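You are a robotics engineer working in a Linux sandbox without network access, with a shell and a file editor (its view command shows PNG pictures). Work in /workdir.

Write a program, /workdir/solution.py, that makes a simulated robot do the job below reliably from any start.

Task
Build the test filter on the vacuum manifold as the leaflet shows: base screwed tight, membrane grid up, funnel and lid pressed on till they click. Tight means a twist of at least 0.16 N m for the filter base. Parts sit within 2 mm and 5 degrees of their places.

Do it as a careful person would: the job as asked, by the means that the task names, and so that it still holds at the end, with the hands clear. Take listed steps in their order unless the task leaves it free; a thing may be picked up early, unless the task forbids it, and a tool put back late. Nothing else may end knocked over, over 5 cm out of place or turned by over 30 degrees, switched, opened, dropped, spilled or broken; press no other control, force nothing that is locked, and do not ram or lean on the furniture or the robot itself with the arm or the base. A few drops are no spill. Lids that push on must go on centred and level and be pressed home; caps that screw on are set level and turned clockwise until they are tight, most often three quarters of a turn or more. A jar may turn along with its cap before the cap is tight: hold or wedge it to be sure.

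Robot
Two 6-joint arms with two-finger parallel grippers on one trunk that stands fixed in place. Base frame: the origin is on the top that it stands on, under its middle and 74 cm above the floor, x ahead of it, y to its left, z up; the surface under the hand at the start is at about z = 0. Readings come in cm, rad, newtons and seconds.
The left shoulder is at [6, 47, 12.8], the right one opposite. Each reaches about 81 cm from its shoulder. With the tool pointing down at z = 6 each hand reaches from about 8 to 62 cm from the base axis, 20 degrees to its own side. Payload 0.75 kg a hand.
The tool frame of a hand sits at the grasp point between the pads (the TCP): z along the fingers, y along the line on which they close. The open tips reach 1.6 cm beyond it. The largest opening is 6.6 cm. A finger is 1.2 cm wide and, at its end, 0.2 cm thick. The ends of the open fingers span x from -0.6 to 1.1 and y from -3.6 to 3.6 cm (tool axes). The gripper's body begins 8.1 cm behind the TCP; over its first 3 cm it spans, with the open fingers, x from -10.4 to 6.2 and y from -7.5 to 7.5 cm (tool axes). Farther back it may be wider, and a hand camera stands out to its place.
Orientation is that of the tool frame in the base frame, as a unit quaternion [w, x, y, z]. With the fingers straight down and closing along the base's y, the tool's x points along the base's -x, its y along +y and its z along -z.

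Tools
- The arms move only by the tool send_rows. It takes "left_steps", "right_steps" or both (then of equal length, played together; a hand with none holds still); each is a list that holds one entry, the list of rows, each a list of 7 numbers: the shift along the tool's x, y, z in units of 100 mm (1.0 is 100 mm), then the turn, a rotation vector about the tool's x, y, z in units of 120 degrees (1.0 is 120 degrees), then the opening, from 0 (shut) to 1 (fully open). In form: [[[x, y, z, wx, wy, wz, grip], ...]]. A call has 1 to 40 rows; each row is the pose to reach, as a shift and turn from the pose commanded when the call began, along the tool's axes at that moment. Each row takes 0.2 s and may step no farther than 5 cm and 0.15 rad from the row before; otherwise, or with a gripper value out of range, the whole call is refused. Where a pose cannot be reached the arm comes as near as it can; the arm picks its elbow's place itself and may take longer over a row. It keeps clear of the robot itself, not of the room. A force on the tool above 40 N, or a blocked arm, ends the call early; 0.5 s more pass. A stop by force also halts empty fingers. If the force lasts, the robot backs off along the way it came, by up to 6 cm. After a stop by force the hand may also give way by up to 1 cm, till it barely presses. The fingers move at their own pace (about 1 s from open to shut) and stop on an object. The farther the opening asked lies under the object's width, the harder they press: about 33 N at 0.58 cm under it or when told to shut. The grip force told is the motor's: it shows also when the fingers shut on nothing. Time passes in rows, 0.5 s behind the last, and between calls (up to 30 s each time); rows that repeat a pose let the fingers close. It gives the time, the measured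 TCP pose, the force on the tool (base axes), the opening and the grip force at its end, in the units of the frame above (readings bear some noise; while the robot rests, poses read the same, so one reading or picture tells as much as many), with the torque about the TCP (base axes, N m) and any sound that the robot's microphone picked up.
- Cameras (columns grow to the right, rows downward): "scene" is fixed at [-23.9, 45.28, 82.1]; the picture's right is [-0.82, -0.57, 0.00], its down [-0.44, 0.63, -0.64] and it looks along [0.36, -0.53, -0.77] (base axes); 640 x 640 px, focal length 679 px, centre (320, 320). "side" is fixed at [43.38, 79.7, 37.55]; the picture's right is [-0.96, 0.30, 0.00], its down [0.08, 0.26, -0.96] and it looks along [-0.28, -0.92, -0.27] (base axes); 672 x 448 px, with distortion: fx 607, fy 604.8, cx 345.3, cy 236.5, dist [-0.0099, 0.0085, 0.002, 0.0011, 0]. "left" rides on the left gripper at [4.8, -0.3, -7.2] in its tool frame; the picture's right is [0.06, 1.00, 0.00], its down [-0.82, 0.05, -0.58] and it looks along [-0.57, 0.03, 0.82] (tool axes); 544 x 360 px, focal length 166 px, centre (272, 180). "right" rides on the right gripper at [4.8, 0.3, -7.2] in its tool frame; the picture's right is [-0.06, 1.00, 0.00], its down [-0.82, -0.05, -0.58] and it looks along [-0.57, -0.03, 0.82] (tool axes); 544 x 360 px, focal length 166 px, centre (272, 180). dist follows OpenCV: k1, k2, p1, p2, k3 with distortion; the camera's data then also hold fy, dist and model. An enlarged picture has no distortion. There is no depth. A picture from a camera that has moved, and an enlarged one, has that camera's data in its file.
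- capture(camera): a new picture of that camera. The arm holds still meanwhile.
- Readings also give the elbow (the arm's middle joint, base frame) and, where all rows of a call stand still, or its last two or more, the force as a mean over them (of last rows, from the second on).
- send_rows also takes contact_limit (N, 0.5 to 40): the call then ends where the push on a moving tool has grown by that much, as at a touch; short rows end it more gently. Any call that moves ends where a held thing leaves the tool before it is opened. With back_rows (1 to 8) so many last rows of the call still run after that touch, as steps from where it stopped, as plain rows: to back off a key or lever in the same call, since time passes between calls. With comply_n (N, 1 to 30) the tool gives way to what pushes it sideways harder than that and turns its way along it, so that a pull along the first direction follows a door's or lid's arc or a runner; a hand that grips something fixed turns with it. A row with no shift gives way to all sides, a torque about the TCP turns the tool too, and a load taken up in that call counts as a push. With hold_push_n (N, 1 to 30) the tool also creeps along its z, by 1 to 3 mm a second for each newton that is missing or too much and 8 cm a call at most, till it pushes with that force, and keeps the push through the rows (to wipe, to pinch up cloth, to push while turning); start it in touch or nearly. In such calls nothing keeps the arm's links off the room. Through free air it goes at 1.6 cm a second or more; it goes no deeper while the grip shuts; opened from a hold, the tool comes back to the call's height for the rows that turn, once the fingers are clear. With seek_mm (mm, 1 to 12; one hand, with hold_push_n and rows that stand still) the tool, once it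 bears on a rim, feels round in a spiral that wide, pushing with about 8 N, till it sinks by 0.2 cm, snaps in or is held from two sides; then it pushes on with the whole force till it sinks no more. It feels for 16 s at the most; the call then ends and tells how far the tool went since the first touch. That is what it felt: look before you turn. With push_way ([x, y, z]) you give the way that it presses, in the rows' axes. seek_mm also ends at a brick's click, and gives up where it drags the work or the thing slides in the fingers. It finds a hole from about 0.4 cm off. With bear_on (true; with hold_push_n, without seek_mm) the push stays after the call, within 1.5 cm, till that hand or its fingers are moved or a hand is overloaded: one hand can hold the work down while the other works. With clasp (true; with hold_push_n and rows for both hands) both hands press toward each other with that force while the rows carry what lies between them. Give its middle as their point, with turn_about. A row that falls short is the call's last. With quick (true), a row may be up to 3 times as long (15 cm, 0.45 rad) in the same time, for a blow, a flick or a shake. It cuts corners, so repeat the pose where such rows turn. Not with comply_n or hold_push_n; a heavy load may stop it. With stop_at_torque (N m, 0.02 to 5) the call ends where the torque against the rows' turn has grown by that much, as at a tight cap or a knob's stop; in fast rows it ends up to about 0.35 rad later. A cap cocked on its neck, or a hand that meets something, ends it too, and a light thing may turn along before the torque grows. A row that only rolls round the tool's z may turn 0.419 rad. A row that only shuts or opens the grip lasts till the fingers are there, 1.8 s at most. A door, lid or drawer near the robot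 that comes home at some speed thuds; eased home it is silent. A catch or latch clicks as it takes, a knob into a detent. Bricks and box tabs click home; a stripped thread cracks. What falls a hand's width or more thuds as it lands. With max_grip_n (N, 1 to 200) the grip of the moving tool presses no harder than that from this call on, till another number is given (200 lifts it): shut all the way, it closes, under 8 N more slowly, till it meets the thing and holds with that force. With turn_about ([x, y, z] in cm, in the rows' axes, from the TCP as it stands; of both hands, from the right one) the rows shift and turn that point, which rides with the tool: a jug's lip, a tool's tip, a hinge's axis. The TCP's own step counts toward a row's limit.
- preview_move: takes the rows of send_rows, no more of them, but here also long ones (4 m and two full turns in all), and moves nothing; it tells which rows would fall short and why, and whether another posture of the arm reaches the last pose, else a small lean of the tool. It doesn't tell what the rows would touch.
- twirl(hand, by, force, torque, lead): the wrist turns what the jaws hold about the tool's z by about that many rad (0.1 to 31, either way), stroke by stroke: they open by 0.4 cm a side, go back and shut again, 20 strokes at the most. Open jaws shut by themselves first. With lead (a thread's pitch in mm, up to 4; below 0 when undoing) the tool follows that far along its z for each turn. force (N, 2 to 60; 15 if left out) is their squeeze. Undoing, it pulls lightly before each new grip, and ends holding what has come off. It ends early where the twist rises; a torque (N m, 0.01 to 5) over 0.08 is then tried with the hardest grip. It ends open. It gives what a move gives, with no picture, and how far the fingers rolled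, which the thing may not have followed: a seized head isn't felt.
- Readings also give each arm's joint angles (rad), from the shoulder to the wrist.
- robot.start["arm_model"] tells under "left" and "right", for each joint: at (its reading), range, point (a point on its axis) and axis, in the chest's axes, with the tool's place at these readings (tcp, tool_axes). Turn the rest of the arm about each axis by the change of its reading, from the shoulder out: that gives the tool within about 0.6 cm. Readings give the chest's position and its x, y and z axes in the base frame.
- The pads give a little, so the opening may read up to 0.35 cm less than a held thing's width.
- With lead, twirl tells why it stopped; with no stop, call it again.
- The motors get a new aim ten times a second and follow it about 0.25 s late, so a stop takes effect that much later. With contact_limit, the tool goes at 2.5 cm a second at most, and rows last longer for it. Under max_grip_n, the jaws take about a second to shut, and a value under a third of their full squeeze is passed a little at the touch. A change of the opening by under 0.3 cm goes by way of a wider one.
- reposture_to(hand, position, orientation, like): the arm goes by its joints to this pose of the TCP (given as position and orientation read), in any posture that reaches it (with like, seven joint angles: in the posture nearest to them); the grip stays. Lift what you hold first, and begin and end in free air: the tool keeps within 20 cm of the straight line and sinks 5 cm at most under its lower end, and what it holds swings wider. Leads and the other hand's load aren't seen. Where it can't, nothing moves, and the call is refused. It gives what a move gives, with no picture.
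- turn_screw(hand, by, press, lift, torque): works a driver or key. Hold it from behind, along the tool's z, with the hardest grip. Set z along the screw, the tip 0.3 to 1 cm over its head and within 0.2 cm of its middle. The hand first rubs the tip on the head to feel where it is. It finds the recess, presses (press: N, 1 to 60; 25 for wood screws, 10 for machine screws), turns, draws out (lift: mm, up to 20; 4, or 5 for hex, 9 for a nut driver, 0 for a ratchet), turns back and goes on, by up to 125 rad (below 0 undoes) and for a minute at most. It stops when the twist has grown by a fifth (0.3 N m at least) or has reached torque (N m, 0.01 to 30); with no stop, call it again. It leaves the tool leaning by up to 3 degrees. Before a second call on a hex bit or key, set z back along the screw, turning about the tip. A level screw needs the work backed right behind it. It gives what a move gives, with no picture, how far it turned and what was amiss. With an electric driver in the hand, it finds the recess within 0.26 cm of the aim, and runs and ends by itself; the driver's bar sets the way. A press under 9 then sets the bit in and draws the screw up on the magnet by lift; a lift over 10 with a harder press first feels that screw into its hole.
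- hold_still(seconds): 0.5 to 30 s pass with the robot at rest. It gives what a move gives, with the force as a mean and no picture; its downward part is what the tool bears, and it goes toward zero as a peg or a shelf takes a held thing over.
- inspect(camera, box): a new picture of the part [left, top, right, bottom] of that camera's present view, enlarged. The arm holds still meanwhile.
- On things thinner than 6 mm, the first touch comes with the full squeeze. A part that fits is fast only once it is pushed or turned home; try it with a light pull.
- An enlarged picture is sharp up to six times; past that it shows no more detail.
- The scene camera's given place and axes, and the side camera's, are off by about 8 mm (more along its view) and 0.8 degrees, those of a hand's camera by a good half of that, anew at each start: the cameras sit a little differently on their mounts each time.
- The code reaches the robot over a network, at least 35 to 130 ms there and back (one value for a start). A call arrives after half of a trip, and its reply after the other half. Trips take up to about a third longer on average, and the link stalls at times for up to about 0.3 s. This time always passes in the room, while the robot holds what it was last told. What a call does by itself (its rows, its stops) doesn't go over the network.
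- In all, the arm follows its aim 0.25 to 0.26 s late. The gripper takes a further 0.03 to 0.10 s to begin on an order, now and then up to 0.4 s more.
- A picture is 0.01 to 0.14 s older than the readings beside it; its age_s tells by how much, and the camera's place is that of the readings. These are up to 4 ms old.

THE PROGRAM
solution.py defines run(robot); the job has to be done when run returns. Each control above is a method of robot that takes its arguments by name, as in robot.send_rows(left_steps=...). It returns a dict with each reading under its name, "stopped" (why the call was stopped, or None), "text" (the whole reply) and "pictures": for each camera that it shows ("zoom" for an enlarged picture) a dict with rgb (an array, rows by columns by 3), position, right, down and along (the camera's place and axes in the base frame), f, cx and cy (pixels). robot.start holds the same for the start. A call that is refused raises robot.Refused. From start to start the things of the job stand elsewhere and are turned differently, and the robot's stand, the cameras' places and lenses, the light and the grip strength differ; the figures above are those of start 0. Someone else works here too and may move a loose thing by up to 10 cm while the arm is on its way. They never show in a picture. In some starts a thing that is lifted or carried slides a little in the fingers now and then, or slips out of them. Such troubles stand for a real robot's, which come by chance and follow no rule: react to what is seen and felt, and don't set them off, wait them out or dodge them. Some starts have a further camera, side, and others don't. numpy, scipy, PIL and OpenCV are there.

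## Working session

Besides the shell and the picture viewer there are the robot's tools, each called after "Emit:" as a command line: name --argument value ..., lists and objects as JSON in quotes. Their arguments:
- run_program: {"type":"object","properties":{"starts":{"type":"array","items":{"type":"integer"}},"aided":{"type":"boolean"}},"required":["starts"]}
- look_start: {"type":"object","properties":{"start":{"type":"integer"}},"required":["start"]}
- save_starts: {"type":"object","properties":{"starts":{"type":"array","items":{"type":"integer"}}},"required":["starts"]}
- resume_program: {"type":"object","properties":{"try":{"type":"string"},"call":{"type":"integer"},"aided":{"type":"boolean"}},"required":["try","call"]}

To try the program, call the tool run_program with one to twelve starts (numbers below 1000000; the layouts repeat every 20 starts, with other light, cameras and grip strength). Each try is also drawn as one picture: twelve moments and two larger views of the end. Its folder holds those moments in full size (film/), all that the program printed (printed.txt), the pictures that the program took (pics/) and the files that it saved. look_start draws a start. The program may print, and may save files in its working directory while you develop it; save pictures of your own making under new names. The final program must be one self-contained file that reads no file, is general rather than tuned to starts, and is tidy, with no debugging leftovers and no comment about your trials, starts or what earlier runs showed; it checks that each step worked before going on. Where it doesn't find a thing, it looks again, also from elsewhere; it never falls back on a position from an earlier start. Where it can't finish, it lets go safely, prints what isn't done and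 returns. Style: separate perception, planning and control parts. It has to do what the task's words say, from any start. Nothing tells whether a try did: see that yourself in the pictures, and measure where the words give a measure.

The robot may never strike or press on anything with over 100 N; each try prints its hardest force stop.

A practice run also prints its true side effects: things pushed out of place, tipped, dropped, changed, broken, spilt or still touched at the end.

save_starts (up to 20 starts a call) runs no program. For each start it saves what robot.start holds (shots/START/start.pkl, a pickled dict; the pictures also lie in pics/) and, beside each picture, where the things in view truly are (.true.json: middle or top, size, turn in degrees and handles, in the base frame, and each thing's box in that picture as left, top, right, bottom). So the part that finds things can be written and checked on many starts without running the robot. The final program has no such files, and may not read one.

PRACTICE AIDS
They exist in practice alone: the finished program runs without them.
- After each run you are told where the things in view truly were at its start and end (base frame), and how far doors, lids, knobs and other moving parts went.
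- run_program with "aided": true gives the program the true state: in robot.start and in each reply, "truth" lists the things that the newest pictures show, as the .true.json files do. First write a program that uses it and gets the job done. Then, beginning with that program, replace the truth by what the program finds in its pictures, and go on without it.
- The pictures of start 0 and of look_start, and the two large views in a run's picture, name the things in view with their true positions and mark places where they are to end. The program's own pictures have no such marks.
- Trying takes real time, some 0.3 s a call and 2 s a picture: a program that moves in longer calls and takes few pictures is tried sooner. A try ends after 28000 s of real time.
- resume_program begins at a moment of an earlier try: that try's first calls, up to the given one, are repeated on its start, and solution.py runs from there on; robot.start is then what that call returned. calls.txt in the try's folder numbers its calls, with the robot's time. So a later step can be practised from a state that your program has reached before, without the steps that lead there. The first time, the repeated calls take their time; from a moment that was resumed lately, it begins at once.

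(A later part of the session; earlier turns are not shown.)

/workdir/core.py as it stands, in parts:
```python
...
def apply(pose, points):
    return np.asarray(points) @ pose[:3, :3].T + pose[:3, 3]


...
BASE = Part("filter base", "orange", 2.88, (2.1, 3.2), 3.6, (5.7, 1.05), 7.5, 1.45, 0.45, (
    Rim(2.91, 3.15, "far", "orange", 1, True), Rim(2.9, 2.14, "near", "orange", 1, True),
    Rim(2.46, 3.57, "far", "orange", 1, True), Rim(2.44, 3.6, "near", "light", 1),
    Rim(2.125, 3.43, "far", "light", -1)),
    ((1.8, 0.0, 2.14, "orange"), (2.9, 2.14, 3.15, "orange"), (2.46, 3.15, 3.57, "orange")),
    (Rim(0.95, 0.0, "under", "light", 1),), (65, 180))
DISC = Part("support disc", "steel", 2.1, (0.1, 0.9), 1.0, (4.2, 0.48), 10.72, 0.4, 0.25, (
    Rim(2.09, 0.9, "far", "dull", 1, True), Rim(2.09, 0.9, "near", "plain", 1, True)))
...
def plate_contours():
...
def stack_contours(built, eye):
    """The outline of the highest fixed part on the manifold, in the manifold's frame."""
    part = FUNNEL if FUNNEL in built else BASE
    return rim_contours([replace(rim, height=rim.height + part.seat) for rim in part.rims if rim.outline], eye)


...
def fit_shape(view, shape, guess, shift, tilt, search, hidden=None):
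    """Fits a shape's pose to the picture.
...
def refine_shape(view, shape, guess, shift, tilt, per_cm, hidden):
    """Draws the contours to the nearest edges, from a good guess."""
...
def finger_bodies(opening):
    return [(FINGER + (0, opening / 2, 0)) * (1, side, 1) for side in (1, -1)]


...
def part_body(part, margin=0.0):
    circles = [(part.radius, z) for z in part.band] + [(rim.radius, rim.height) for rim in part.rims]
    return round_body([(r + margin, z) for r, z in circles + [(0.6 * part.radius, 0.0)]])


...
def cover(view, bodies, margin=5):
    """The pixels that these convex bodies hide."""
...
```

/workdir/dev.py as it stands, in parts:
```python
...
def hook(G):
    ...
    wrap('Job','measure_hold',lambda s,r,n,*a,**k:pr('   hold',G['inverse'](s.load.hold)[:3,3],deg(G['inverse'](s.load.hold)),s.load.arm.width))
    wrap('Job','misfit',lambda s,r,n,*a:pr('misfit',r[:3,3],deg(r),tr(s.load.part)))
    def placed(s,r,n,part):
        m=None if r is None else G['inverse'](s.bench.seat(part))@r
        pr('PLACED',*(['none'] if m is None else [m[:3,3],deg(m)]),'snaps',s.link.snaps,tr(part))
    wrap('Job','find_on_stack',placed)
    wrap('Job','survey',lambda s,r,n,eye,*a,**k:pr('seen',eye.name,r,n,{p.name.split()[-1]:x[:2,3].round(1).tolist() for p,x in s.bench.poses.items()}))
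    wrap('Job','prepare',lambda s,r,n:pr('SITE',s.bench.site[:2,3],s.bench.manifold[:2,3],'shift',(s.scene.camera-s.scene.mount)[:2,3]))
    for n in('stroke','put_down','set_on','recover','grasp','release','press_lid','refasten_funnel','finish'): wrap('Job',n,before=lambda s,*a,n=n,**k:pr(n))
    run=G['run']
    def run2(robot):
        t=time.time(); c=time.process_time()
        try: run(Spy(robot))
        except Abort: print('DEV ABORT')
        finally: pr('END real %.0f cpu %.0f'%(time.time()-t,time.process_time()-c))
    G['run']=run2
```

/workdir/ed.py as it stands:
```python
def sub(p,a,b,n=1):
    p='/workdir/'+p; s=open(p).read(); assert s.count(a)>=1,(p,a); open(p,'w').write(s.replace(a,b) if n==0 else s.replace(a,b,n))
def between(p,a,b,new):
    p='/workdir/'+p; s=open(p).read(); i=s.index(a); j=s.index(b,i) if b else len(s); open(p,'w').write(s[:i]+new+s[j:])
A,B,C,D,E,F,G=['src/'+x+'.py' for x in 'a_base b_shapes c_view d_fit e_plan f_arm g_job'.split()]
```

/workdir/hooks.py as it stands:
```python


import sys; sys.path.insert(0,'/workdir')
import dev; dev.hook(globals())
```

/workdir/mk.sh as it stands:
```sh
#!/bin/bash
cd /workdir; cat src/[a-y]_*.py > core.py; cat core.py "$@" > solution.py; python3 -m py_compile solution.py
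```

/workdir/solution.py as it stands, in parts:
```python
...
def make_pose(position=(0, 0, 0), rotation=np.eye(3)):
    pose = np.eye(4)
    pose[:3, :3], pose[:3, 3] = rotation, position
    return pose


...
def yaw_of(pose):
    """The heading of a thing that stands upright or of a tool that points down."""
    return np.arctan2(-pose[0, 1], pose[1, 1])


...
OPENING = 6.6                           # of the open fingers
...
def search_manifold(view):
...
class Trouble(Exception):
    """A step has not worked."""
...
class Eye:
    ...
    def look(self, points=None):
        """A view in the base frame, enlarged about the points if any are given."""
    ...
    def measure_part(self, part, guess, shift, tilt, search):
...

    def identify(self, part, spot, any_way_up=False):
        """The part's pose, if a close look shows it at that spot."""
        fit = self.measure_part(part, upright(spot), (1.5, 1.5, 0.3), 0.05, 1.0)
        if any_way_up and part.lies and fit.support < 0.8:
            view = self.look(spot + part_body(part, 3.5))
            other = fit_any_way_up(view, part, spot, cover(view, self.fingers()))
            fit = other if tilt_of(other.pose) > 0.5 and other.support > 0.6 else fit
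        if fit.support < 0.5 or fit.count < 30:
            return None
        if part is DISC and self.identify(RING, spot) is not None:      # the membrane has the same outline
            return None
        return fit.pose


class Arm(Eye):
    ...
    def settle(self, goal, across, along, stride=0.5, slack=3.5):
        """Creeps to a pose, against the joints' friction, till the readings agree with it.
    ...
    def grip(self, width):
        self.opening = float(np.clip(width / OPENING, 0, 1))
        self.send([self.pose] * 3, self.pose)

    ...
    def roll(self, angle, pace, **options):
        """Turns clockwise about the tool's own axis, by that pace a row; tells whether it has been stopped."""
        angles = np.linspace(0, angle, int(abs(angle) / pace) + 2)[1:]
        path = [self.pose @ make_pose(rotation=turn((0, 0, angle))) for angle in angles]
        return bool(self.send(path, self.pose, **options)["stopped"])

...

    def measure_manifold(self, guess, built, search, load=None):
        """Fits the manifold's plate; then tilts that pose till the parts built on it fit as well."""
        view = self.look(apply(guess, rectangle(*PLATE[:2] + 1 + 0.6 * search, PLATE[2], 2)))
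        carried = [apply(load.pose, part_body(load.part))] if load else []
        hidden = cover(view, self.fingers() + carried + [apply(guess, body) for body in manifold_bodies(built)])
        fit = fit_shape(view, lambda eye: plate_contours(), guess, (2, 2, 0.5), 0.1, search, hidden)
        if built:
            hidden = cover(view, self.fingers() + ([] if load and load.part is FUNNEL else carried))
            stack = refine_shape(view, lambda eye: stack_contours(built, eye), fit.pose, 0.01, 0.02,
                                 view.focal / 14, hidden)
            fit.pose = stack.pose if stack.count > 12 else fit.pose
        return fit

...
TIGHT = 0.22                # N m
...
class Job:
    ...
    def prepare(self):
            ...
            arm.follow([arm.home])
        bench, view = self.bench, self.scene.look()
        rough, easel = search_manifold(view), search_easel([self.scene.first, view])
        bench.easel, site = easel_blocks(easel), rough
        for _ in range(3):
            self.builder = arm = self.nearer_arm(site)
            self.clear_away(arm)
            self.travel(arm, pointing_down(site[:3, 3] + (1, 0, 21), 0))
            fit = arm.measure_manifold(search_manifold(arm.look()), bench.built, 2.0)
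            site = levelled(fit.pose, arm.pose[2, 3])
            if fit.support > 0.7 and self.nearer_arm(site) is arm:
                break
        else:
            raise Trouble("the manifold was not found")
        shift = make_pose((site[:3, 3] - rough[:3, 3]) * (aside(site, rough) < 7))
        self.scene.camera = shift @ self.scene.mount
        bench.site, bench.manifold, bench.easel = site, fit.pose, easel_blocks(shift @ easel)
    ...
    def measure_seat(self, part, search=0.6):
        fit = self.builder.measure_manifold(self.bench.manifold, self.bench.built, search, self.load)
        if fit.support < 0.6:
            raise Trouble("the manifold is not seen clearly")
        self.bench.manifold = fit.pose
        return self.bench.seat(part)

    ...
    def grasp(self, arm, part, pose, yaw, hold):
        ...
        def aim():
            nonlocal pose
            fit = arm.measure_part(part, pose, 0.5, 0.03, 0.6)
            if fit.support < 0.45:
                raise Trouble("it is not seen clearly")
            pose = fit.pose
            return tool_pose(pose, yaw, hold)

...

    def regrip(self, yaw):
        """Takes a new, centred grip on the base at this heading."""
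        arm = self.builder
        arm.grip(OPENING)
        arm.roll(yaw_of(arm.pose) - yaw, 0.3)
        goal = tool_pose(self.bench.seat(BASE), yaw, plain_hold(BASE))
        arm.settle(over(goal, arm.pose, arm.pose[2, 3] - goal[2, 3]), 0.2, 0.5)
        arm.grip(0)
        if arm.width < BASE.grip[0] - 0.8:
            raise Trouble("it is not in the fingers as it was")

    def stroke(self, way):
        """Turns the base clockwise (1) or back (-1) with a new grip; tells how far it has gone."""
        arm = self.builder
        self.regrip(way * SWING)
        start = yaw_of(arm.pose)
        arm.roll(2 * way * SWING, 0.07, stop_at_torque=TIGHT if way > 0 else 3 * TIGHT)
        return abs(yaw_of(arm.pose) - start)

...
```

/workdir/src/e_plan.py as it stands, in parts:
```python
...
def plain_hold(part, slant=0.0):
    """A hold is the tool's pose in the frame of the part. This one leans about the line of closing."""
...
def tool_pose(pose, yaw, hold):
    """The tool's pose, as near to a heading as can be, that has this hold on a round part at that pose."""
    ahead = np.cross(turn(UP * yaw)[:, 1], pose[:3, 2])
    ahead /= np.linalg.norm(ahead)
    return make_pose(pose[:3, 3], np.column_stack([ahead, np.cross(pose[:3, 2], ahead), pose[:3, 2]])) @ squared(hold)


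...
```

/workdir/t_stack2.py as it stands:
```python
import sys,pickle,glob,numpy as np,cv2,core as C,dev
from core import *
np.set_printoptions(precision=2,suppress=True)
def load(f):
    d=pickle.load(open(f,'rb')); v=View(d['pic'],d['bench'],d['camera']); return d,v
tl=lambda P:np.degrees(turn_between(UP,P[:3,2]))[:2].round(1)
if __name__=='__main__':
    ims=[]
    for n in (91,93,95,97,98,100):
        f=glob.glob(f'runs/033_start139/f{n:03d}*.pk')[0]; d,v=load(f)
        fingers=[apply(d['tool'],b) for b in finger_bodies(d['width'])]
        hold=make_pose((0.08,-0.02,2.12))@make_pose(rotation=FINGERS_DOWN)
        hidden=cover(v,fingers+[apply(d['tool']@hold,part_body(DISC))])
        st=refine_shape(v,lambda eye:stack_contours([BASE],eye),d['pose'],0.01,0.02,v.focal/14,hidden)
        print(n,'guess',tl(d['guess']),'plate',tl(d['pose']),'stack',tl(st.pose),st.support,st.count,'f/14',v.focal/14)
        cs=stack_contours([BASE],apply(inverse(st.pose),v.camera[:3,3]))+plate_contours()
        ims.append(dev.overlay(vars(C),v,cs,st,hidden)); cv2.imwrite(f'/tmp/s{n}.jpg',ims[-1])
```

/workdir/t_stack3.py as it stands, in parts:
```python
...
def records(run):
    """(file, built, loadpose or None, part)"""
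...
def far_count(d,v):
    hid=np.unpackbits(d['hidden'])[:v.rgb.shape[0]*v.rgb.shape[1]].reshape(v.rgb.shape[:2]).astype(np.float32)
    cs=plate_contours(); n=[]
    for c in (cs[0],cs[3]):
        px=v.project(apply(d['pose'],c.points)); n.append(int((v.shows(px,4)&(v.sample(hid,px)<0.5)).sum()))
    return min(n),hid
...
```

```bash
cd /workdir; cat > t_stack4.py <<'E'
from t_stack3 import *
for run in sys.argv[1:]:
  recs=[(load(f),b,h,p) for f,b,h,p in records(run) if p in (BASE,DISC)]
  for sig in (0.1,0.006,0.003):
    prev=None; out=[]
    for (d,v),built,hold,part in recs:
        n,hid=far_count(d,v); search=d['args'][2]
        F=fit_shape(v,lambda e:plate_contours(),d['guess'] if prev is None else prev,(2,2,0.5),0.1 if search>1 else sig,search,hid)
        prev=F.pose; s=''
        if built:
            fingers=[apply(d['tool'],b) for b in finger_bodies(d['width'])]
            hidden=cover(v,fingers+([apply(d['tool']@hold,part_body(part))] if hold is not None else []))
            st=refine_shape(v,lambda eye:stack_contours(built,eye),prev,0.01,0.02,v.focal/14,hidden)
            if st.count>12: prev=st.pose; s='s'
            else: s='LOST'
        out.append(f'{tl(prev)[0]}{s}'+('*' if n>20 else '')+('' if F.support>0.9 else f'({F.support:.2f})'))
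    print(run[9:],sig,' '.join(out[:22]))
E
python3 t_stack4.py runs/033_start139 runs/033_start128 runs/033_start137 runs/033_start145 runs/033_start135 runs/033_start142
```

```text
start139 0.1 2.5 2.2 1.8 1.3 1.2 2.7*(0.75) 2.1 2.0 2.4*(0.74) 2.8s 2.8s 2.8s 1.4LOST 0.9LOST 0.4LOST 0.1LOST 0.1LOST -0.1LOST 1.1LOST 3.1s 2.6s 2.8s
start139 0.006 2.5 2.5 2.5 2.5 2.5 2.8*(0.75) 2.8 2.8 2.5*(0.74) 2.8s 2.8s 2.7s 2.8s 2.8s 2.8s 2.8s 2.8s 2.8s 3.1s 2.8s 2.6s 2.8s
start139 0.003 2.5 2.5 2.5 2.5 2.5 2.8*(0.75) 2.8 2.8 2.5*(0.74) 2.8s 2.9s 2.7s 2.8s 2.8s 2.7s 2.8s 2.8s 2.8s 3.1s 2.8s 2.6s 2.8s
start128 0.1 -1.1 -1.0 -1.3 -1.5 -1.6 -1.7 -1.0*(0.77) -1.3s -1.3s -1.3s -1.3s -1.3s -1.2s -1.3s
start128 0.006 -1.1 -1.1 -1.1 -1.1 -1.1 -1.1 -1.0*(0.77) -1.3s -1.2s -1.2s -1.2s -1.2s -1.2s -1.3s
start128 0.003 -1.1 -1.1 -1.1 -1.1 -1.1 -1.1 -1.0*(0.77) -1.3s -1.2s -1.3s -1.2s -1.2s -1.2s -1.3s
start137 0.1 -1.6 -1.5 -1.4 -1.4 -1.3 -1.3 -1.3 -1.9*(0.81) -2.1s -2.1s -2.2s -2.2s -2.1s -2.1s
start137 0.006 -1.6 -1.6 -1.6 -1.6 -1.6 -1.6 -1.6 -1.9*(0.81) -2.1s -2.1s -2.1s -2.1s -2.1s -2.1s
start137 0.003 -1.6 -1.6 -1.6 -1.6 -1.6 -1.6 -1.6 -1.9*(0.81) -2.1s -2.1s -2.1s -2.1s -2.1s -2.1s
start145 0.1 -1.2 -1.2 -1.4 -1.6 -1.6 -1.6 -1.1*(0.79) -1.5s -1.5s -1.5s -1.4s -1.4s -1.4s -1.5s
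start145 0.006 -1.2 -1.2 -1.2 -1.2 -1.2 -1.2 -1.0*(0.79) -1.5s -1.4s -1.4s -1.4s -1.4s -1.4s -1.5s
start145 0.003 -1.2 -1.2 -1.2 -1.2 -1.2 -1.2 -1.0*(0.79) -1.5s -1.4s -1.5s -1.4s -1.4s -1.4s -1.5s
start135 0.1 3.5 3.4 3.2 3.2 3.1 3.0 3.5*(0.79) 3.2s 3.2s 3.5s 3.4s 3.5s 3.4s 3.4s
start135 0.006 3.5 3.5 3.5 3.5 3.5 3.5 3.5*(0.79) 3.2s 3.2s 3.6s 3.5s 3.6s 3.5s 3.4s
start135 0.003 3.5 3.5 3.5 3.5 3.5 3.5 3.5*(0.79) 3.2s 3.3s 3.7s 3.5s 3.6s 3.5s 3.4s
start142 0.1 -1.4 -1.2 -1.1 -0.9 -0.9 -1.0 -0.7*(0.74) -0.8s -0.8s -0.6s -0.6s -0.6s -0.8s
start142 0.006 -1.4 -1.4 -1.4 -1.4 -1.4 -1.4 -0.7*(0.74) -0.8s -0.8s -0.7s -0.7s -0.6s -0.8s
start142 0.003 -1.4 -1.4 -1.4 -1.4 -1.4 -1.4 -0.7*(0.74) -0.8s -0.8s -0.7s -0.7s -0.6s -0.8s
```

```bash
cd /workdir; for r in runs/033_start* runs/030_start1[0-3]*; do echo $r $(grep -a "manifold_prepare" $r/log.txt | tail -1 | sed 's/.*tilt//') first $(grep -a "manifold_measure_seat" $r/log.txt | head -1 | sed 's/.*tilt//') after $(grep -a -B2 "PLACED" $r/log.txt | grep -a manifold | head -1 | sed 's/.*tilt//'); done
```

```text
runs/033_start128 [-0.9 -2.3] first [-1.1 -2.1] after [-1. -2.2]
runs/033_start135 [3.1 1.4] first [3.5 1. ] after [3.5 1.2]
runs/033_start136 [2.2 1.5] first [2.5 1.5] after [2.3 1.4]
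runs/033_start137 [-1.9 4.2] first [-1.6 4.7] after [-1.9 4.2]
runs/033_start138 [-0.4 2. ] first [-0.2 1.8] after [-0.2 1.9]
runs/033_start139 [ 2.7 -1.7] first [ 2.5 -1.8] after [ 2.7 -1.9]
runs/033_start140 [2.3 0.4] first [2.4 0.4] after [2.5 0.3]
runs/033_start141 [ 0.1 -2. ] first [ 0.2 -1.9] after [ 0.2 -2. ]
runs/033_start142 [-0.4 -1.8] first [-1.4 -1.2] after [-0.7 -1.5]
runs/033_start143 [2.6 0.1] first [ 2.7 -0.1] after [ 2.7 -0.1]
runs/033_start144 [ 1.2 -1.8] first [ 1.3 -1.8] after [ 1.2 -2. ]
runs/033_start145 [-1.5 1.8] first [-1.2 1.8] after [-1.1 1.8]
runs/030_start109 [ 0.7 -2.2] first [ 0.8 -2.3] after [ 0.9 -2.4]
runs/030_start111 [-3.2 2. ] first [-3.2 1.8] after [-3.2 1.8]
runs/030_start122 [-0. -1.5] first [ 0. -1.2] after [ 0. -1.2]
runs/030_start123 [2.3 0. ] first [ 2. -0.1] after [ 2.5 -0.1]
runs/030_start124 [ 1. -0.8] first [ 1.3 -0.6] after [ 1.2 -1. ]
runs/030_start125 [-1.2 2.3] first [-1. 2.3] after [-0.8 2.3]
runs/030_start126 [-1.5 -1.6] first [-1.5 -1.4] after [-1.1 -1.7]
runs/030_start127 [-0.1 -0.1] first [0.1 0.4] after [-0.2 0.2]
runs/030_start128 [-0.9 -2.3] first after
runs/030_start130 [-0.8 -1.9] first [-0.7 -2.1] after [-0.5 -2. ]
runs/030_start133 [ 0.6 -1.5] first [ 0.9 -1.5] after [ 0.7 -1.8]
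runs/030_start134 [-1.1 -2.6] first [-0.7 -2.6] after [-0.6 -2.7]
```

```bash
cd /workdir; python3 - <<'E'
from ed import *
sub(F,'def measure_manifold(self, guess, built, search, load=None):','def measure_manifold(self, guess, built, tilt, search, load=None):')
sub(F,'guess, (2, 2, 0.5), 0.1, search, hidden)','guess, (2, 2, 0.5), tilt, search, hidden)')
sub(G,'arm.measure_manifold(search_manifold(arm.look()), bench.built, 2.0)','arm.measure_manifold(search_manifold(arm.look()), bench.built, 0.1, 2.0)')
sub(G,'''        fit = self.builder.measure_manifold(self.bench.manifold, self.bench.built, search, self.load)
''','''        """Measures the seat anew. The tilt may change only a little: a half hidden plate tells it badly."""
        fit = self.builder.measure_manifold(self.bench.manifold, self.bench.built, 0.01 * search, search, self.load)
''')
sub(F,'''    def identify(self, part, spot''','''    def track(self, part, pose):
        """The pose of a part that has just been seen at about that one."""
        fit = self.measure_part(part, pose, 0.5, 0.03, 0.6)
        if fit.support < 0.45:
            raise Trouble("it is not seen clearly")
        return fit.pose

    def identify(self, part, spot''')
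sub(G,'''            fit = arm.measure_part(part, pose, 0.5, 0.03, 0.6)
            if fit.support < 0.45:
                raise Trouble("it is not seen clearly")
            pose = fit.pose
''','''            pose = arm.track(part, pose)
''')
between(G,'    def regrip(self, yaw):','    def stroke(','''    def regrip(self, yaw):
        """Takes a new grip on the base at this heading. The open fingers pass round it with little to spare."""
        arm = self.builder
        arm.grip(OPENING)
        for _ in range(5):
            pose = make_pose(arm.track(BASE, self.load.pose)[:3, 3], self.bench.manifold[:3, :3])
            arm.settle(tool_pose(pose, yaw_of(arm.pose), plain_hold(BASE)), 0.12, 0.3)
            if abs(yaw_of(arm.pose) - yaw) < 0.25:
                break
            arm.roll(yaw_of(arm.pose) - yaw, 0.2, stop_at_torque=TIGHT)
        arm.grip(0)
        if arm.width < BASE.grip[0] - 0.8:
            raise Trouble("it is not in the fingers as it was")

''')
sub('dev.py',"for n in('stroke',","for n in('regrip','stroke',")
E
sed -n 153p src/e_plan.py; awk 'length>120{print FILENAME":"FNR": "length}' src/*.py; ./mk.sh hooks.py;  (cd /tmp/sm && python3 -c "import runpy; runpy.run_path('/workdir/solution.py')")
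```

```text
    """Turns a hold into one on the spot where the part is put: upright if the tool can lean so far, else on its side."""
src/e_plan.py:153: 121
```

Emit:
run_program --starts '[139,146,147,148,149,150,151,152,153,154,155,157]' --aided true

```text
start 139: the program ran to its end; ended at 665 s after 743 calls; force stops 0; side effects: none; picture: runs/034_start139/film.png
truly, at the start (base frame, cm): support disc middle [5.0, -14.6, 0.5], turned 107.0 degrees; membrane ring middle [24.3, 10.7, 0.5], turned -101.0 degrees; filter base middle [15.3, 12.8, 1.8], turned -94.0 degrees; filter funnel middle [23.4, -4.0, 3.8], turned 62.0 degrees; vented lid middle [30.6, -34.7, 1.3], turned 159.0 degrees
truly, at the end (base frame, cm): support disc middle [12.0, -5.0, 11.2], turned 92.0 degrees; membrane ring middle [12.0, -5.0, 11.6], turned 178.0 degrees; filter base middle [12.0, -5.0, 9.3], turned 145.0 degrees; filter funnel middle [12.0, -5.0, 14.5], turned 8.0 degrees; vented lid middle [12.0, -5.0, 18.8], turned 130.0 degrees
The filter is built.

start 146: the program ran to its end; ended at 636 s after 702 calls; force stops 0; side effects: none; picture: runs/034_start146/film.png
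truly, at the start (base frame, cm): support disc middle [7.4, 10.0, 0.5], turned -177.0 degrees; membrane ring middle [11.3, -23.1, 0.5], turned -93.0 degrees; filter base middle [10.8, -7.4, 1.8], turned 85.0 degrees; filter funnel middle [15.4, 16.0, 3.8], turned -48.0 degrees; vented lid middle [35.7, 10.1, 1.3], turned 85.0 degrees; leaflet middle [43.6, -18.9, 13.3], turned -91.0 degrees
truly, at the end (base frame, cm): support disc middle [18.0, -5.0, 11.2], turned 128.0 degrees; membrane ring middle [18.0, -5.0, 11.6], turned 175.0 degrees; filter base middle [18.0, -5.0, 9.3], turned 97.0 degrees; filter funnel middle [18.0, -5.0, 14.5], turned -145.0 degrees; vented lid middle [18.0, -5.0, 18.8], turned -6.0 degrees; leaflet middle [43.6, -18.9, 13.3], turned -91.0 degrees
The filter is built.

start 147: the program ran to its end; ended at 714 s after 813 calls; force stops 0; side effects: none; picture: runs/034_start147/film.png
truly, at the start (base frame, cm): support disc middle [15.5, -33.2, 0.5], turned 70.0 degrees; membrane ring middle [30.1, 22.3, 0.5], turned 76.0 degrees; filter base middle [20.6, 4.8, 1.8], turned 36.0 degrees; filter funnel middle [28.2, -21.6, 3.8], turned -65.0 degrees; vented lid middle [30.2, -8.8, 1.3], turned 12.0 degrees
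truly, at the end (base frame, cm): support disc middle [12.0, 5.0, 11.2], turned 168.0 degrees; membrane ring middle [12.0, 5.1, 11.6], turned 122.0 degrees; filter base middle [12.0, 5.0, 9.3], turned -145.0 degrees; filter funnel middle [12.0, 5.0, 14.5], turned 31.0 degrees; vented lid middle [12.0, 5.0, 18.8], turned 78.0 degrees
The filter is built.

start 148: the program ran to its end; ended at 722 s after 792 calls; force stops 0; side effects: none; picture: runs/034_start148/film.png
truly, at the start (base frame, cm): support disc middle [7.1, -10.0, 0.5], turned 51.0 degrees; membrane ring middle [18.5, -21.1, 0.5], turned 75.0 degrees; filter base middle [29.5, -31.5, 1.8], turned -149.0 degrees; filter funnel middle [21.9, 22.3, 3.8], turned 18.0 degrees; vented lid middle [9.5, 14.9, 1.3], turned -28.0 degrees; leaflet middle [39.1, 2.0, 13.3], turned -88.0 degrees
truly, at the end (base frame, cm): support disc middle [18.0, -5.0, 11.2], turned -22.0 degrees; membrane ring middle [18.0, -5.0, 11.6], turned 12.0 degrees; filter base middle [18.0, -5.0, 9.3], turned -165.0 degrees; filter funnel middle [18.0, -5.0, 14.5], turned -100.0 degrees; vented lid middle [18.0, -5.0, 18.8], turned -129.0 degrees
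The filter is built.

start 149: the program ran to its end; ended at 680 s after 842 calls; force stops 1, the hardest at 49 N; side effects: none; picture: runs/034_start149/film.png
truly, at the start (base frame, cm): support disc middle [9.4, -5.5, 0.5], turned -36.0 degrees; membrane ring middle [10.2, -17.2, 0.5], turned 62.0 degrees; filter base middle [2.4, -29.6, 1.8], turned -68.0 degrees; filter funnel middle [16.0, 29.9, 3.8], turned 58.0 degrees; vented lid middle [9.9, 5.3, 1.3], turned -101.0 degrees; leaflet middle [42.8, -15.9, 13.3], turned -90.0 degrees
truly, at the end (base frame, cm): support disc middle [18.1, -5.0, 11.2], turned -97.0 degrees; membrane ring middle [18.1, -5.0, 11.6], turned 55.0 degrees; filter base middle [18.0, -5.0, 9.3], turned -165.0 degrees; filter funnel middle [18.0, -5.0, 14.5], turned -32.0 degrees; vented lid middle [18.0, -5.0, 18.8], turned 144.0 degrees; leaflet middle [42.8, -15.9, 13.3], turned -90.0 degrees
The filter is built.

start 150: the program ran to its end; ended at 1106 s after 1199 calls; force stops 0; side effects: none; picture: runs/034_start150/film.png
truly, at the start (base frame, cm): support disc middle [33.7, 19.5, 0.5], turned -33.0 degrees; membrane ring middle [9.7, -0.1, 0.5], turned 153.0 degrees; filter base middle [3.1, -20.1, 1.8], turned 33.0 degrees; filter funnel middle [20.9, 19.4, 3.8], turned -125.0 degrees; vented lid middle [10.7, 18.4, 1.3], turned 45.0 degrees; leaflet middle [38.5, -11.5, 13.3], turned -104.0 degrees
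truly, at the end (base frame, cm): support disc middle [18.0, -5.0, 11.2], turned -112.0 degrees; membrane ring middle [18.0, -5.0, 11.6], turned 8.0 degrees; filter base middle [18.0, -5.0, 9.3], turned -158.0 degrees; filter funnel middle [18.0, -5.0, 14.5], turned -96.0 degrees; vented lid middle [18.0, -5.0, 18.8], turned 0.0 degrees; leaflet middle [41.0, -12.5, 13.3], turned -108.0 degrees
filter base: it is not seen clearly
support disc: it is not where it was seen
support disc: neither arm gets at it
membrane ring: neither arm gets at it
The filter is built.

start 151: the program ran to its end; ended at 712 s after 769 calls; force stops 0; side effects: none; picture: runs/034_start151/film.png
truly, at the start (base frame, cm): support disc middle [2.9, 24.9, 0.5], turned -144.0 degrees; membrane ring middle [15.5, -18.4, 0.5], turned -47.0 degrees; filter base middle [33.1, -4.1, 1.8], turned 162.0 degrees; filter funnel middle [3.4, 12.0, 3.8], turned 160.0 degrees; vented lid middle [17.8, 36.9, 1.3], turned 104.0 degrees
truly, at the end (base frame, cm): support disc middle [18.0, 5.1, 11.2], turned -43.0 degrees; membrane ring middle [18.0, 5.0, 11.6], turned 6.0 degrees; filter base middle [18.0, 5.0, 9.3], turned 137.0 degrees; filter funnel middle [18.0, 5.0, 14.5], turned -141.0 degrees; vented lid middle [18.0, 5.0, 18.8], turned 150.0 degrees
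The filter is built.

start 152: the program ran to its end; ended at 724 s after 816 calls; force stops 0; side effects: none; picture: runs/034_start152/film.png
truly, at the start (base frame, cm): support disc middle [31.0, 9.1, 0.5], turned 149.0 degrees; membrane ring middle [25.3, 23.0, 0.5], turned -76.0 degrees; filter base middle [22.5, 13.5, 1.8], turned 134.0 degrees; filter funnel middle [16.4, -8.6, 3.8], turned 64.0 degrees; vented lid middle [14.3, -21.5, 1.3], turned -28.0 degrees
truly, at the end (base frame, cm): support disc middle [12.0, 4.9, 11.2], turned -151.0 degrees; membrane ring middle [12.0, 4.9, 11.6], turned -38.0 degrees; filter base middle [12.0, 5.0, 9.3], turned 123.0 degrees; filter funnel middle [12.0, 5.0, 14.5], turned 97.0 degrees; vented lid middle [12.0, 5.0, 18.8], turned 37.0 degrees
membrane ring: it is not seen clearly
The filter is built.

start 153: the program ran to its end; ended at 581 s after 603 calls; force stops 0; side effects: none; picture: runs/034_start153/film.png
truly, at the start (base frame, cm): support disc middle [7.8, 7.1, 0.5], turned 143.0 degrees; membrane ring middle [28.8, 4.2, 0.5], turned -121.0 degrees; filter base middle [14.0, -9.1, 1.8], turned -40.0 degrees; filter funnel middle [26.6, 22.9, 3.8], turned -30.0 degrees; vented lid middle [19.3, 41.7, 1.3], turned -4.0 degrees
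truly, at the end (base frame, cm): support disc middle [18.0, 5.0, 11.2], turned 110.0 degrees; membrane ring middle [18.0, 5.0, 11.6], turned -75.0 degrees; filter base middle [18.0, 5.0, 9.3], turned -14.0 degrees; filter funnel middle [18.0, 5.0, 14.5], turned 16.0 degrees; vented lid middle [18.0, 5.0, 18.8], turned 25.0 degrees
The filter is built.

start 154: the program ran to its end; ended at 722 s after 853 calls; force stops 0; side effects: none; picture: runs/034_start154/film.png
truly, at the start (base frame, cm): support disc middle [10.3, 6.3, 0.5], turned 103.0 degrees; membrane ring middle [18.9, -41.1, 0.5], turned -3.0 degrees; filter base middle [25.1, -23.9, 1.8], turned -106.0 degrees; filter funnel middle [11.9, 24.0, 3.8], turned -71.0 degrees; vented lid middle [22.7, 10.4, 1.3], turned -148.0 degrees; leaflet middle [46.3, -11.5, 13.3], turned -87.0 degrees
truly, at the end (base frame, cm): support disc middle [18.0, -5.0, 11.2], turned -11.0 degrees; membrane ring middle [18.0, -5.0, 11.6], turned -26.0 degrees; filter base middle [18.0, -5.0, 9.3], turned -152.0 degrees; filter funnel middle [18.0, -5.0, 14.5], turned 178.0 degrees; vented lid middle [18.0, -5.0, 18.8], turned 91.0 degrees; leaflet middle [46.3, -11.5, 13.3], turned -87.0 degrees
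The filter is built.

start 155: the program ran to its end; ended at 780 s after 892 calls; force stops 0; side effects: none; picture: runs/034_start155/film.png
truly, at the start (base frame, cm): support disc middle [19.9, 12.5, 0.5], turned 85.0 degrees; membrane ring middle [9.0, -8.5, 0.5], turned -27.0 degrees; filter base middle [17.2, -22.3, 1.8], turned 120.0 degrees; filter funnel middle [0.5, 29.7, 3.8], turned -40.0 degrees; vented lid middle [8.9, 12.8, 1.3], turned -94.0 degrees; leaflet middle [43.3, 6.9, 13.3], turned -79.0 degrees
truly, at the end (base frame, cm): support disc middle [18.0, -5.0, 11.2], turned 96.0 degrees; membrane ring middle [18.0, -5.0, 11.6], turned -12.0 degrees; filter base middle [18.0, -5.0, 9.3], turned 49.0 degrees; filter funnel middle [18.0, -5.0, 14.5], turned -68.0 degrees; vented lid middle [18.0, -5.0, 18.8], turned 173.0 degrees
The filter is built.

start 157: the program ran to its end; ended at 656 s after 785 calls; force stops 0; side effects: none; picture: runs/034_start157/film.png
truly, at the start (base frame, cm): support disc middle [26.0, 5.1, 0.5], turned -139.0 degrees; membrane ring middle [24.0, 13.5, 0.5], turned -40.0 degrees; filter base middle [4.7, 12.4, 1.8], turned 89.0 degrees; filter funnel middle [20.2, -19.2, 3.8], turned -136.0 degrees; vented lid middle [20.2, -8.8, 1.3], turned 90.0 degrees
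truly, at the end (base frame, cm): support disc middle [12.0, 5.1, 11.2], turned -86.0 degrees; membrane ring middle [12.0, 5.0, 11.6], turned 27.0 degrees; filter base middle [12.0, 5.0, 9.3], turned 113.0 degrees; filter funnel middle [12.0, 5.0, 14.5], turned -66.0 degrees; vented lid middle [12.0, 5.0, 18.8], turned 157.0 degrees
filter funnel: it is not where it was seen
The filter is built.
```

```bash
cd /workdir; n=$(grep -an "force on the tool" runs/034_start149/log.txt | head -1 | cut -d: -f1); sed -n "$((n-24)),$((n+16))p" runs/034_start149/log.txt | cut -c1-260; echo; W=150 ./lg runs/034_start150 'over |seen' | grep -av STOP
```

```text
[366] preview short: row 2, 3, 4 (row 2: the arm can't take that pose from this posture; sho
[367] preview short: row 2, 3, 4, 5 (row 2: the arm can't take that pose from this posture; 
[368] preview short: row 2, 3, 4, 5, 6 (row 2: the arm can't take that pose from this postur
[369] preview short: row 2, 3, 4, 5 (row 2: the arm can't take that pose from this posture; 
[370] preview short: row 2, 3, 4, 5, 6, 7 (row 2: the arm can't take that pose from this pos
[371] preview short: row 2, 3, 4, 5, 6, 7, 8, 9, 10, 11 (row 2: the arm can't take that pose
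[372] preview short: row 2, 3, 4, 5, 6, 7 (row 2: the arm can't take that pose from this pos
[374]       . r 21 [24.71, -23.11, 5.64] [0.8, 1.5, 4.6] [-0.19, -0.09, -0.04] 3.96
[374] over right [ 25. -22.   0.] yaw 83 lean 48 39 calls
[375]       . r 1 [24.77, -23.13, 4.8] [-0.5, 1.3, 4.0] [0.07, 0.02, 0.14] 3.96
[376]       . r 1 [24.88, -23.22, 3.96] [1.8, -1.6, 4.4] [0.12, 0.06, 0.14] 3.96
[377]       . r 1 [24.86, -23.23, 3.08] [1.2, -1.3, 4.0] [0.12, 0.05, 0.17] 3.96
[378]       . r 1 [24.89, -23.25, 2.78] [1.1, -0.4, 3.9] [0.03, 0.01, 0.13] 3.96
[378]    settle 4 err mm [ 0.4 -0.6  0.1] deg 0.5
[379]       . r 1 [24.87, -23.21, 2.5] [1.3, -0.2, 4.8] [0.01, 0.0, 0.1] 3.96
[380]       . r 1 [24.74, -23.17, 2.08] [0.7, -0.6, 3.8] [0.11, 0.04, 0.09] 3.96
[381]       . r 1 [24.87, -23.14, 1.9] [0.8, -0.1, 4.7] [0.14, 0.05, 0.15] 3.96
[382]       . r 1 [24.91, -23.16, 1.59] [0.1, 0.7, 3.1] [-0.05, -0.03, 0.06] 3.96
[383]       . r 1 [24.85, -23.22, 1.34] [-1.1, 1.5, 5.8] [-0.22, -0.09, -0.13] 3.96
[384]       . r 1 [24.94, -23.1, 1.29] [-5.0, -4.4, 16.3] [-0.17, -0.25, -0.08] 3.96
[385]       . r 1 [24.99, -23.01, 1.28] [-3.6, -1.6, 17.1] [-0.23, -0.2, -0.06] 3.96
[386]       . r 1 [25.0, -22.98, 1.27] [-3.5, -6.2, 23.0] [0.21, -0.42, 0.1] 3.96
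[386]    settle 8 err mm [ 1.5  2.1 12. ] deg 1.6
[386] release
[387] CALL   STOP stopped in row 1 (right hand): the force on the tool passed its limit at 49 N (the readings are from after the stop); the commanded pose is now the measured one  [24.81, -22.96, 1.28] [1.1, -2.6, 0.4] [0.18, -0.09, 0.05] 4.79
[388]       . r 1 [24.54, -22.98, 1.34] [4.2, 0.6, -7.9] [0.19, 0.04, 0.02] 6.59
[389]       . r 1 [24.52, -23.02, 1.78] [0.8, 1.3, -8.3] [0.2, 0.09, 0.05] 6.59
[390]       . r 1 [24.67, -23.02, 2.24] [-0.1, -0.3, -8.8] [0.23, 0.04, 0.02] 6.59
[391]       . r 1 [24.9, -23.02, 2.72] [0.2, -0.9, -7.6] [0.19, 0.04, 0.0] 6.59
[391]    settle 4 err mm [ 0.9 -0.6 -5.2] deg 0.3
[393]    f089_ring_identify sup 0.96 n 150 pos [ 10.05 -16.59  -0.47] d [ 0.2  -0.19 -0.47] tilt [-0.5  0. ] T[10.2, -17.2] z0.0 tilt0 yaw62.0
[394]    f090_funnel_identify sup 0.66 n 143 pos [15.69 30.68  0.05] d [-0.11  0.53  0.05] tilt [0.1 0.2] T[16.0, 29.9] z0.0 tilt0 yaw58.0
[395]    f091_lid_identify sup 0.89 n 123 pos [9.65 6.19 0.06] d [-0.2  -0.16  0.06] tilt [ 0.2 -0. ] T[9.9, 5.3] z0.0 tilt0 yaw-101.0
[396]    f092_disc_identify sup 0.15 n 11 pos [20.45  2.34 -0.01] d [-0.25  0.19 -0.01] tilt [-0. -0.] T[25.9, -21.8] z0.0 tilt0 yaw-43.0
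[397]    f093_disc_identify sup 0.18 n 13 pos [14.7   2.49  0.01] d [-0.05  0.69  0.01] tilt [-0.2  0.2] T[25.9, -21.8] z0.0 tilt0 yaw-43.0
[398]    f094_disc_identify sup 0.19 n 14 pos [ 14.71 -10.22  -0.01] d [-0.04  0.23 -0.01] tilt [ 0.2 -0. ] T[25.9, -21.8] z0.0 tilt0 yaw-43.0
[399]    f095_disc_identify sup 0.99 n 73 pos [ 25.52 -20.67  -0.06] d [ 0.27 -0.07 -0.06] tilt [0.2 0.1] T[25.9, -21.8] z0.0 tilt0 yaw-43.0
[400]    f096_ring_identify sup 0.17 n 26 pos [ 25.45 -20.58  -0.  ] d [ 0.2   0.02 -0.  ] tilt [-0.3 -0.1] T[10.2, -17.2] z0.0 tilt0 yaw62.0
[400] seen scene True 9 {'ring': [10.1, -16.6], 'lid': [9.7, 6.2], 'funnel': [15.7, 30.7], 'disc': [25.5, -20.7]}
[401]       . r 3 [25.0, -22.97, 2.82] [1.2, -0.2, -6.3] [0.18, 0.08, 0.04] 6.59
[403]       . r 15 [25.83, -20.61, 9.48] [0.4, -0.1, 5.2] [-0.16, 0.09, 0.01] 6.59

[17] seen right False 2 {}
[23] seen scene True 6 {'base': [8.1, -23.7], 'ring': [15.0, -3.7], 'lid': [15.4, 15.9]}
[30] seen scene True 7 {'base': [8.8, -25.2], 'ring': [15.0, -3.7], 'lid': [15.4, 15.9], 'disc': [40.4, 15.1]}
[39] seen scene False 9 {'base': [8.5, -24.5], 'ring': [15.0, -3.7], 'lid': [15.4, 15.9], 'disc': [40.4, 15.1]}
[52] seen scene False 11 {'base': [8.5, -24.5], 'ring': [15.0, -3.7], 'lid': [15.8, 15.3], 'disc': [40.4, 15.1]}
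[59] seen left True 5 {'base': [8.5, -24.5], 'ring': [15.0, -3.7], 'lid': [15.8, 15.3], 'disc': [33.8, 17.9], 'funnel': [20.9, 17.9]}
[59] ===== filter base T[3.1, -20.1] z0.0 tilt0 yaw33.0
[65] seen scene True 6 {'base': [8.5, -24.5], 'ring': [15.0, -3.7], 'lid': [15.4, 15.9], 'disc': [33.8, 17.9], 'funnel': [20.9, 17.9]}
[70] over right [  8.46 -24.48   1.04] yaw 84 lean 0 4 calls
[74] seen right True 4 {'base': [3.8, -20.1], 'ring': [15.0, -3.7], 'lid': [15.4, 15.9], 'disc': [33.8, 17.9], 'funnel': [20.9, 17.9]}
[77] over right [  3.84 -20.11  -0.11] yaw 95 lean 0 2 calls
[81] seen right True 4 {'base': [3.9, -19.7], 'ring': [15.0, -3.7], 'lid': [15.4, 15.9], 'disc': [33.8, 17.9], 'funnel': [20.9, 17.9]}
[155] !!! regrip it is not seen clearly
[171] seen right False 4 {'ring': [10.3, -0.9], 'lid': [15.4, 15.9], 'disc': [33.8, 17.9], 'funnel': [20.9, 17.9]}
[171] ===== filter base T[26.0, -7.5] z0.0 tilt0 yaw58.0
[175] PLACED none snaps 0 T[26.0, -7.5] z0.0 tilt0 yaw58.0
[181] seen scene True 6 {'ring': [15.4, -4.3], 'lid': [15.4, 15.9], 'disc': [33.8, 17.9], 'funnel': [20.9, 17.9], 'base': [31.6, -11.0]}
[184] over right [ 31.63 -11.     1.64] yaw 25 lean 0 2 calls
[188] seen right True 4 {'ring': [15.4, -4.3], 'lid': [15.4, 15.9], 'disc': [33.8, 17.9], 'funnel': [20.9, 17.9], 'base': [26.7, -8.0]}
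[191] over right [26.68 -7.97 -0.13] yaw 182 lean 0 2 calls
[194] seen right True 3 {'ring': [15.4, -4.3], 'lid': [15.4, 15.9], 'disc': [33.8, 17.9], 'funnel': [20.9, 17.9], 'base': [26.2, -7.6]}
[445] PLACED [-0.2  -0.05  0.06] [-1.2  0.1] snaps 0 T[18.0, -5.0] z7.5 tilt0 yaw-158.0
[445] ===== support disc T[33.7, 19.5] z0.0 tilt0 yaw-33.0
[452] seen scene True 7 {'ring': [15.0, -3.7], 'lid': [15.4, 15.9], 'disc': [40.4, 15.1], 'funnel': [20.9, 17.9]}
[457] over left [40.43 15.1   0.04] yaw -28 lean 0 4 calls
[460] seen left False 3 {'ring': [15.0, -3.7], 'lid': [15.4, 15.9], 'disc': [40.4, 15.1], 'funnel': [20.9, 17.9]}
[460] !!! install it is not where it was seen
[475] seen left True 3 {'ring': [15.0, -3.7], 'lid': [15.4, 15.9], 'funnel': [20.9, 17.9], 'disc': [33.8, 18.4]}
[475] ===== support disc T[33.7, 19.5] z0.0 tilt0 yaw-33.0
[485] seen scene False 10 {'ring': [15.0, -3.7], 'lid': [15.4, 15.9], 'funnel': [20.9, 17.9], 'disc': [33.8, 18.4]}
[488] over left [33.84 18.43  0.07] yaw -46 lean 0 2 calls
[491] seen left True 3 {'ring': [15.0, -3.7], 'lid': [15.4, 15.9], 'funnel': [20.9, 17.9], 'disc': [33.7, 18.5]}
[520] put_down
[522] over left [31.  0.  0.] yaw -62 lean 1 2 calls
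[554] seen scene True 7 {'ring': [15.4, -4.3], 'lid': [15.8, 15.3], 'funnel': [20.9, 17.9], 'disc': [38.3, -4.5]}
[557] over right [38.34 -4.5   0.03] None 2 calls
[557] !!! install neither arm gets at it
[557] ===== support disc T[31.4, 0.6] z0.0 tilt0 yaw-50.0
[566] seen scene False 9 {'ring': [15.0, -3.7], 'lid': [16.4, 14.2], 'funnel': [20.9, 17.9]}
[575] seen scene False 9 {'ring': [15.4, -4.3], 'lid': [16.4, 14.2], 'funnel': [20.9, 17.9]}
[581] seen left False 4 {'ring': [15.4, -4.3], 'lid': [16.4, 14.2], 'funnel': [20.8, 17.9]}
[592] seen right False 7 {'ring': [15.4, -4.3], 'lid': [16.4, 14.2], 'funnel': [20.8, 17.9]}
[600] seen left False 4 {'ring': [15.4, -4.3], 'lid': [10.2, 17.5], 'funnel': [20.3, 18.6]}
[611] seen right False 7 {'ring': [15.4, -4.3], 'lid': [10.2, 17.5], 'funnel': [20.3, 18.6]}
[620] seen left True 5 {'ring': [15.4, -4.3], 'lid': [9.5, 16.9], 'funnel': [19.6, 18.0], 'disc': [30.4, -0.6]}
[625] over right [30.4  -0.63  0.63] yaw 62 lean 0 4 calls
[628] seen right True 3 {'ring': [15.4, -4.3], 'lid': [9.5, 16.9], 'funnel': [19.6, 18.0], 'disc': [31.9, 0.7]}
[689] PLACED [-0.01 -0.03  0.04] [0.1 0.2] snaps 0 T[18.1, -5.0] z10.7 tilt0 yaw-112.0
[689] ===== membrane ring T[9.7, -0.1] z0.0 tilt0 yaw153.0
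[692] seen scene True 3 {'ring': [15.4, -4.3], 'lid': [15.4, 15.9], 'funnel': [19.6, 18.0]}
[693] over right [15.38 -4.29  0.54] None 0 calls
[696] over left [15.38 -4.29  0.54] None 2 calls
[696] !!! install neither arm gets at it
[696] ===== membrane ring T[9.7, -0.1] z0.0 tilt0 yaw153.0
[698] seen scene False 2 {'lid': [15.4, 15.9], 'funnel': [19.6, 18.0]}
[700] seen scene False 2 {'lid': [15.4, 15.9], 'funnel': [19.6, 18.0]}
[704] seen left False 2 {'lid': [15.4, 15.9], 'funnel': [20.9, 17.9]}
[709] seen right False 1 {'lid': [15.4, 15.9], 'funnel': [20.9, 17.9]}
[716] seen left False 3 {'lid': [10.2, 17.5], 'funnel': [20.3, 18.6]}
[721] seen right False 1 {'lid': [10.2, 17.5], 'funnel': [20.3, 18.6]}
[729] seen left True 4 {'lid': [9.5, 16.9], 'funnel': [19.6, 18.0], 'ring': [8.5, -1.8]}
[734] over right [ 8.52 -1.8   0.77] yaw 147 lean 10 4 calls
[736] seen right True 2 {'lid': [9.5, 16.9], 'funnel': [19.6, 18.0], 'ring': [10.0, 0.3]}
[739] over right [9.96 0.26 0.04] yaw 145 lean 0 2 calls
[741] seen right True 2 {'lid': [9.5, 16.9], 'funnel': [19.6, 18.0], 'ring': [10.0, 0.2]}
[821] PLACED [-0.03  0.   -0.  ] [0.1 0.9] snaps 0 T[18.0, -5.0] z11.1 tilt0 yaw8.0
[821] ===== filter funnel T[20.9, 19.4] z0.0 tilt0 yaw-125.0
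[825] seen scene False 4 {'lid': [15.4, 15.9], 'funnel': [19.6, 18.0]}
[830] over left [19.61 17.98  0.15] yaw -155 lean 0 4 calls
[833] seen left True 3 {'lid': [9.9, 17.0], 'funnel': [20.0, 18.2]}
[871] put_down
[873] over left [30.  0.  0.] yaw -63 lean 0 2 calls
[909] seen scene False 8 {'lid': [15.4, 15.9], 'funnel': [30.0, -0.2]}
[914] over right [30.   -0.17  0.58] yaw 63 lean 0 4 calls
[917] seen right True 3 {'lid': [10.9, 17.6], 'funnel': [30.9, 0.6]}
[984] CALL  {'hold_push_n': 3}  ['heard: snap'] [18.7, -5.1, 16.31] [0.7, 6.7, 13.3] [-0.63, 0.1, 0.07] 5.68
[1003] PLACED [ 0.02 -0.04  0.08] [ 0.1 -0.2] snaps 1 T[18.0, -5.0] z10.7 tilt0 yaw-96.0
[1003] ===== vented lid T[10.7, 18.4] z0.0 tilt0 yaw45.0
[1005] seen scene True 2 {'lid': [16.1, 14.8]}
[1010] over left [16.07 14.75  0.53] yaw -58 lean 0 4 calls
[1012] seen left True 2 {'lid': [10.3, 17.2]}
[1015] over left [10.31 17.22  0.57] yaw -82 lean 0 2 calls
[1017] seen left True 2 {'lid': [10.0, 17.3]}
[1036] put_down
[1038] over left [31.  0.  0.] yaw -62 lean 0 2 calls
[1063] seen scene True 2 {'lid': [37.3, -3.3]}
[1068] over right [37.28 -3.3   1.02] yaw 174 lean 0 4 calls
[1070] seen right True 2 {'lid': [31.0, 0.4]}
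[1073] over right [31.    0.45 -0.35] yaw 62 lean 0 2 calls
[1075] seen right True 2 {'lid': [31.7, 0.8]}
[1135] PLACED [-0.05  0.04  0.18] [0.1 0.5] snaps 1 T[18.0, -5.0] z17.7 tilt0 yaw0.0
[1137] PLACED [-0.06  0.04  0.18] [0.  0.5] snaps 1 T[18.0, -5.0] z17.7 tilt0 yaw0.0
[1148] CALL    ['heard: snap, pop'] [18.54, -5.17, 21.7] [1.2, 6.6, 20.0] [-0.17, 0.17, -0.01] 0.0
[1152] PLACED [-0.01  0.07  0.06] [0.1 0.5] snaps 1 T[18.0, -5.0] z17.5 tilt0 yaw0.0
[1177] CALL    ['heard: snap'] [18.43, -4.75, 16.63] [-0.2, 2.3, 8.7] [-0.31, 0.07, -0.01] 5.62
[1197] PLACED [0.03 0.04 0.06] [0.1 0.5] snaps 2 T[18.0, -5.0] z17.5 tilt0 yaw0.0
[1199] END real 1156 cpu 88
```

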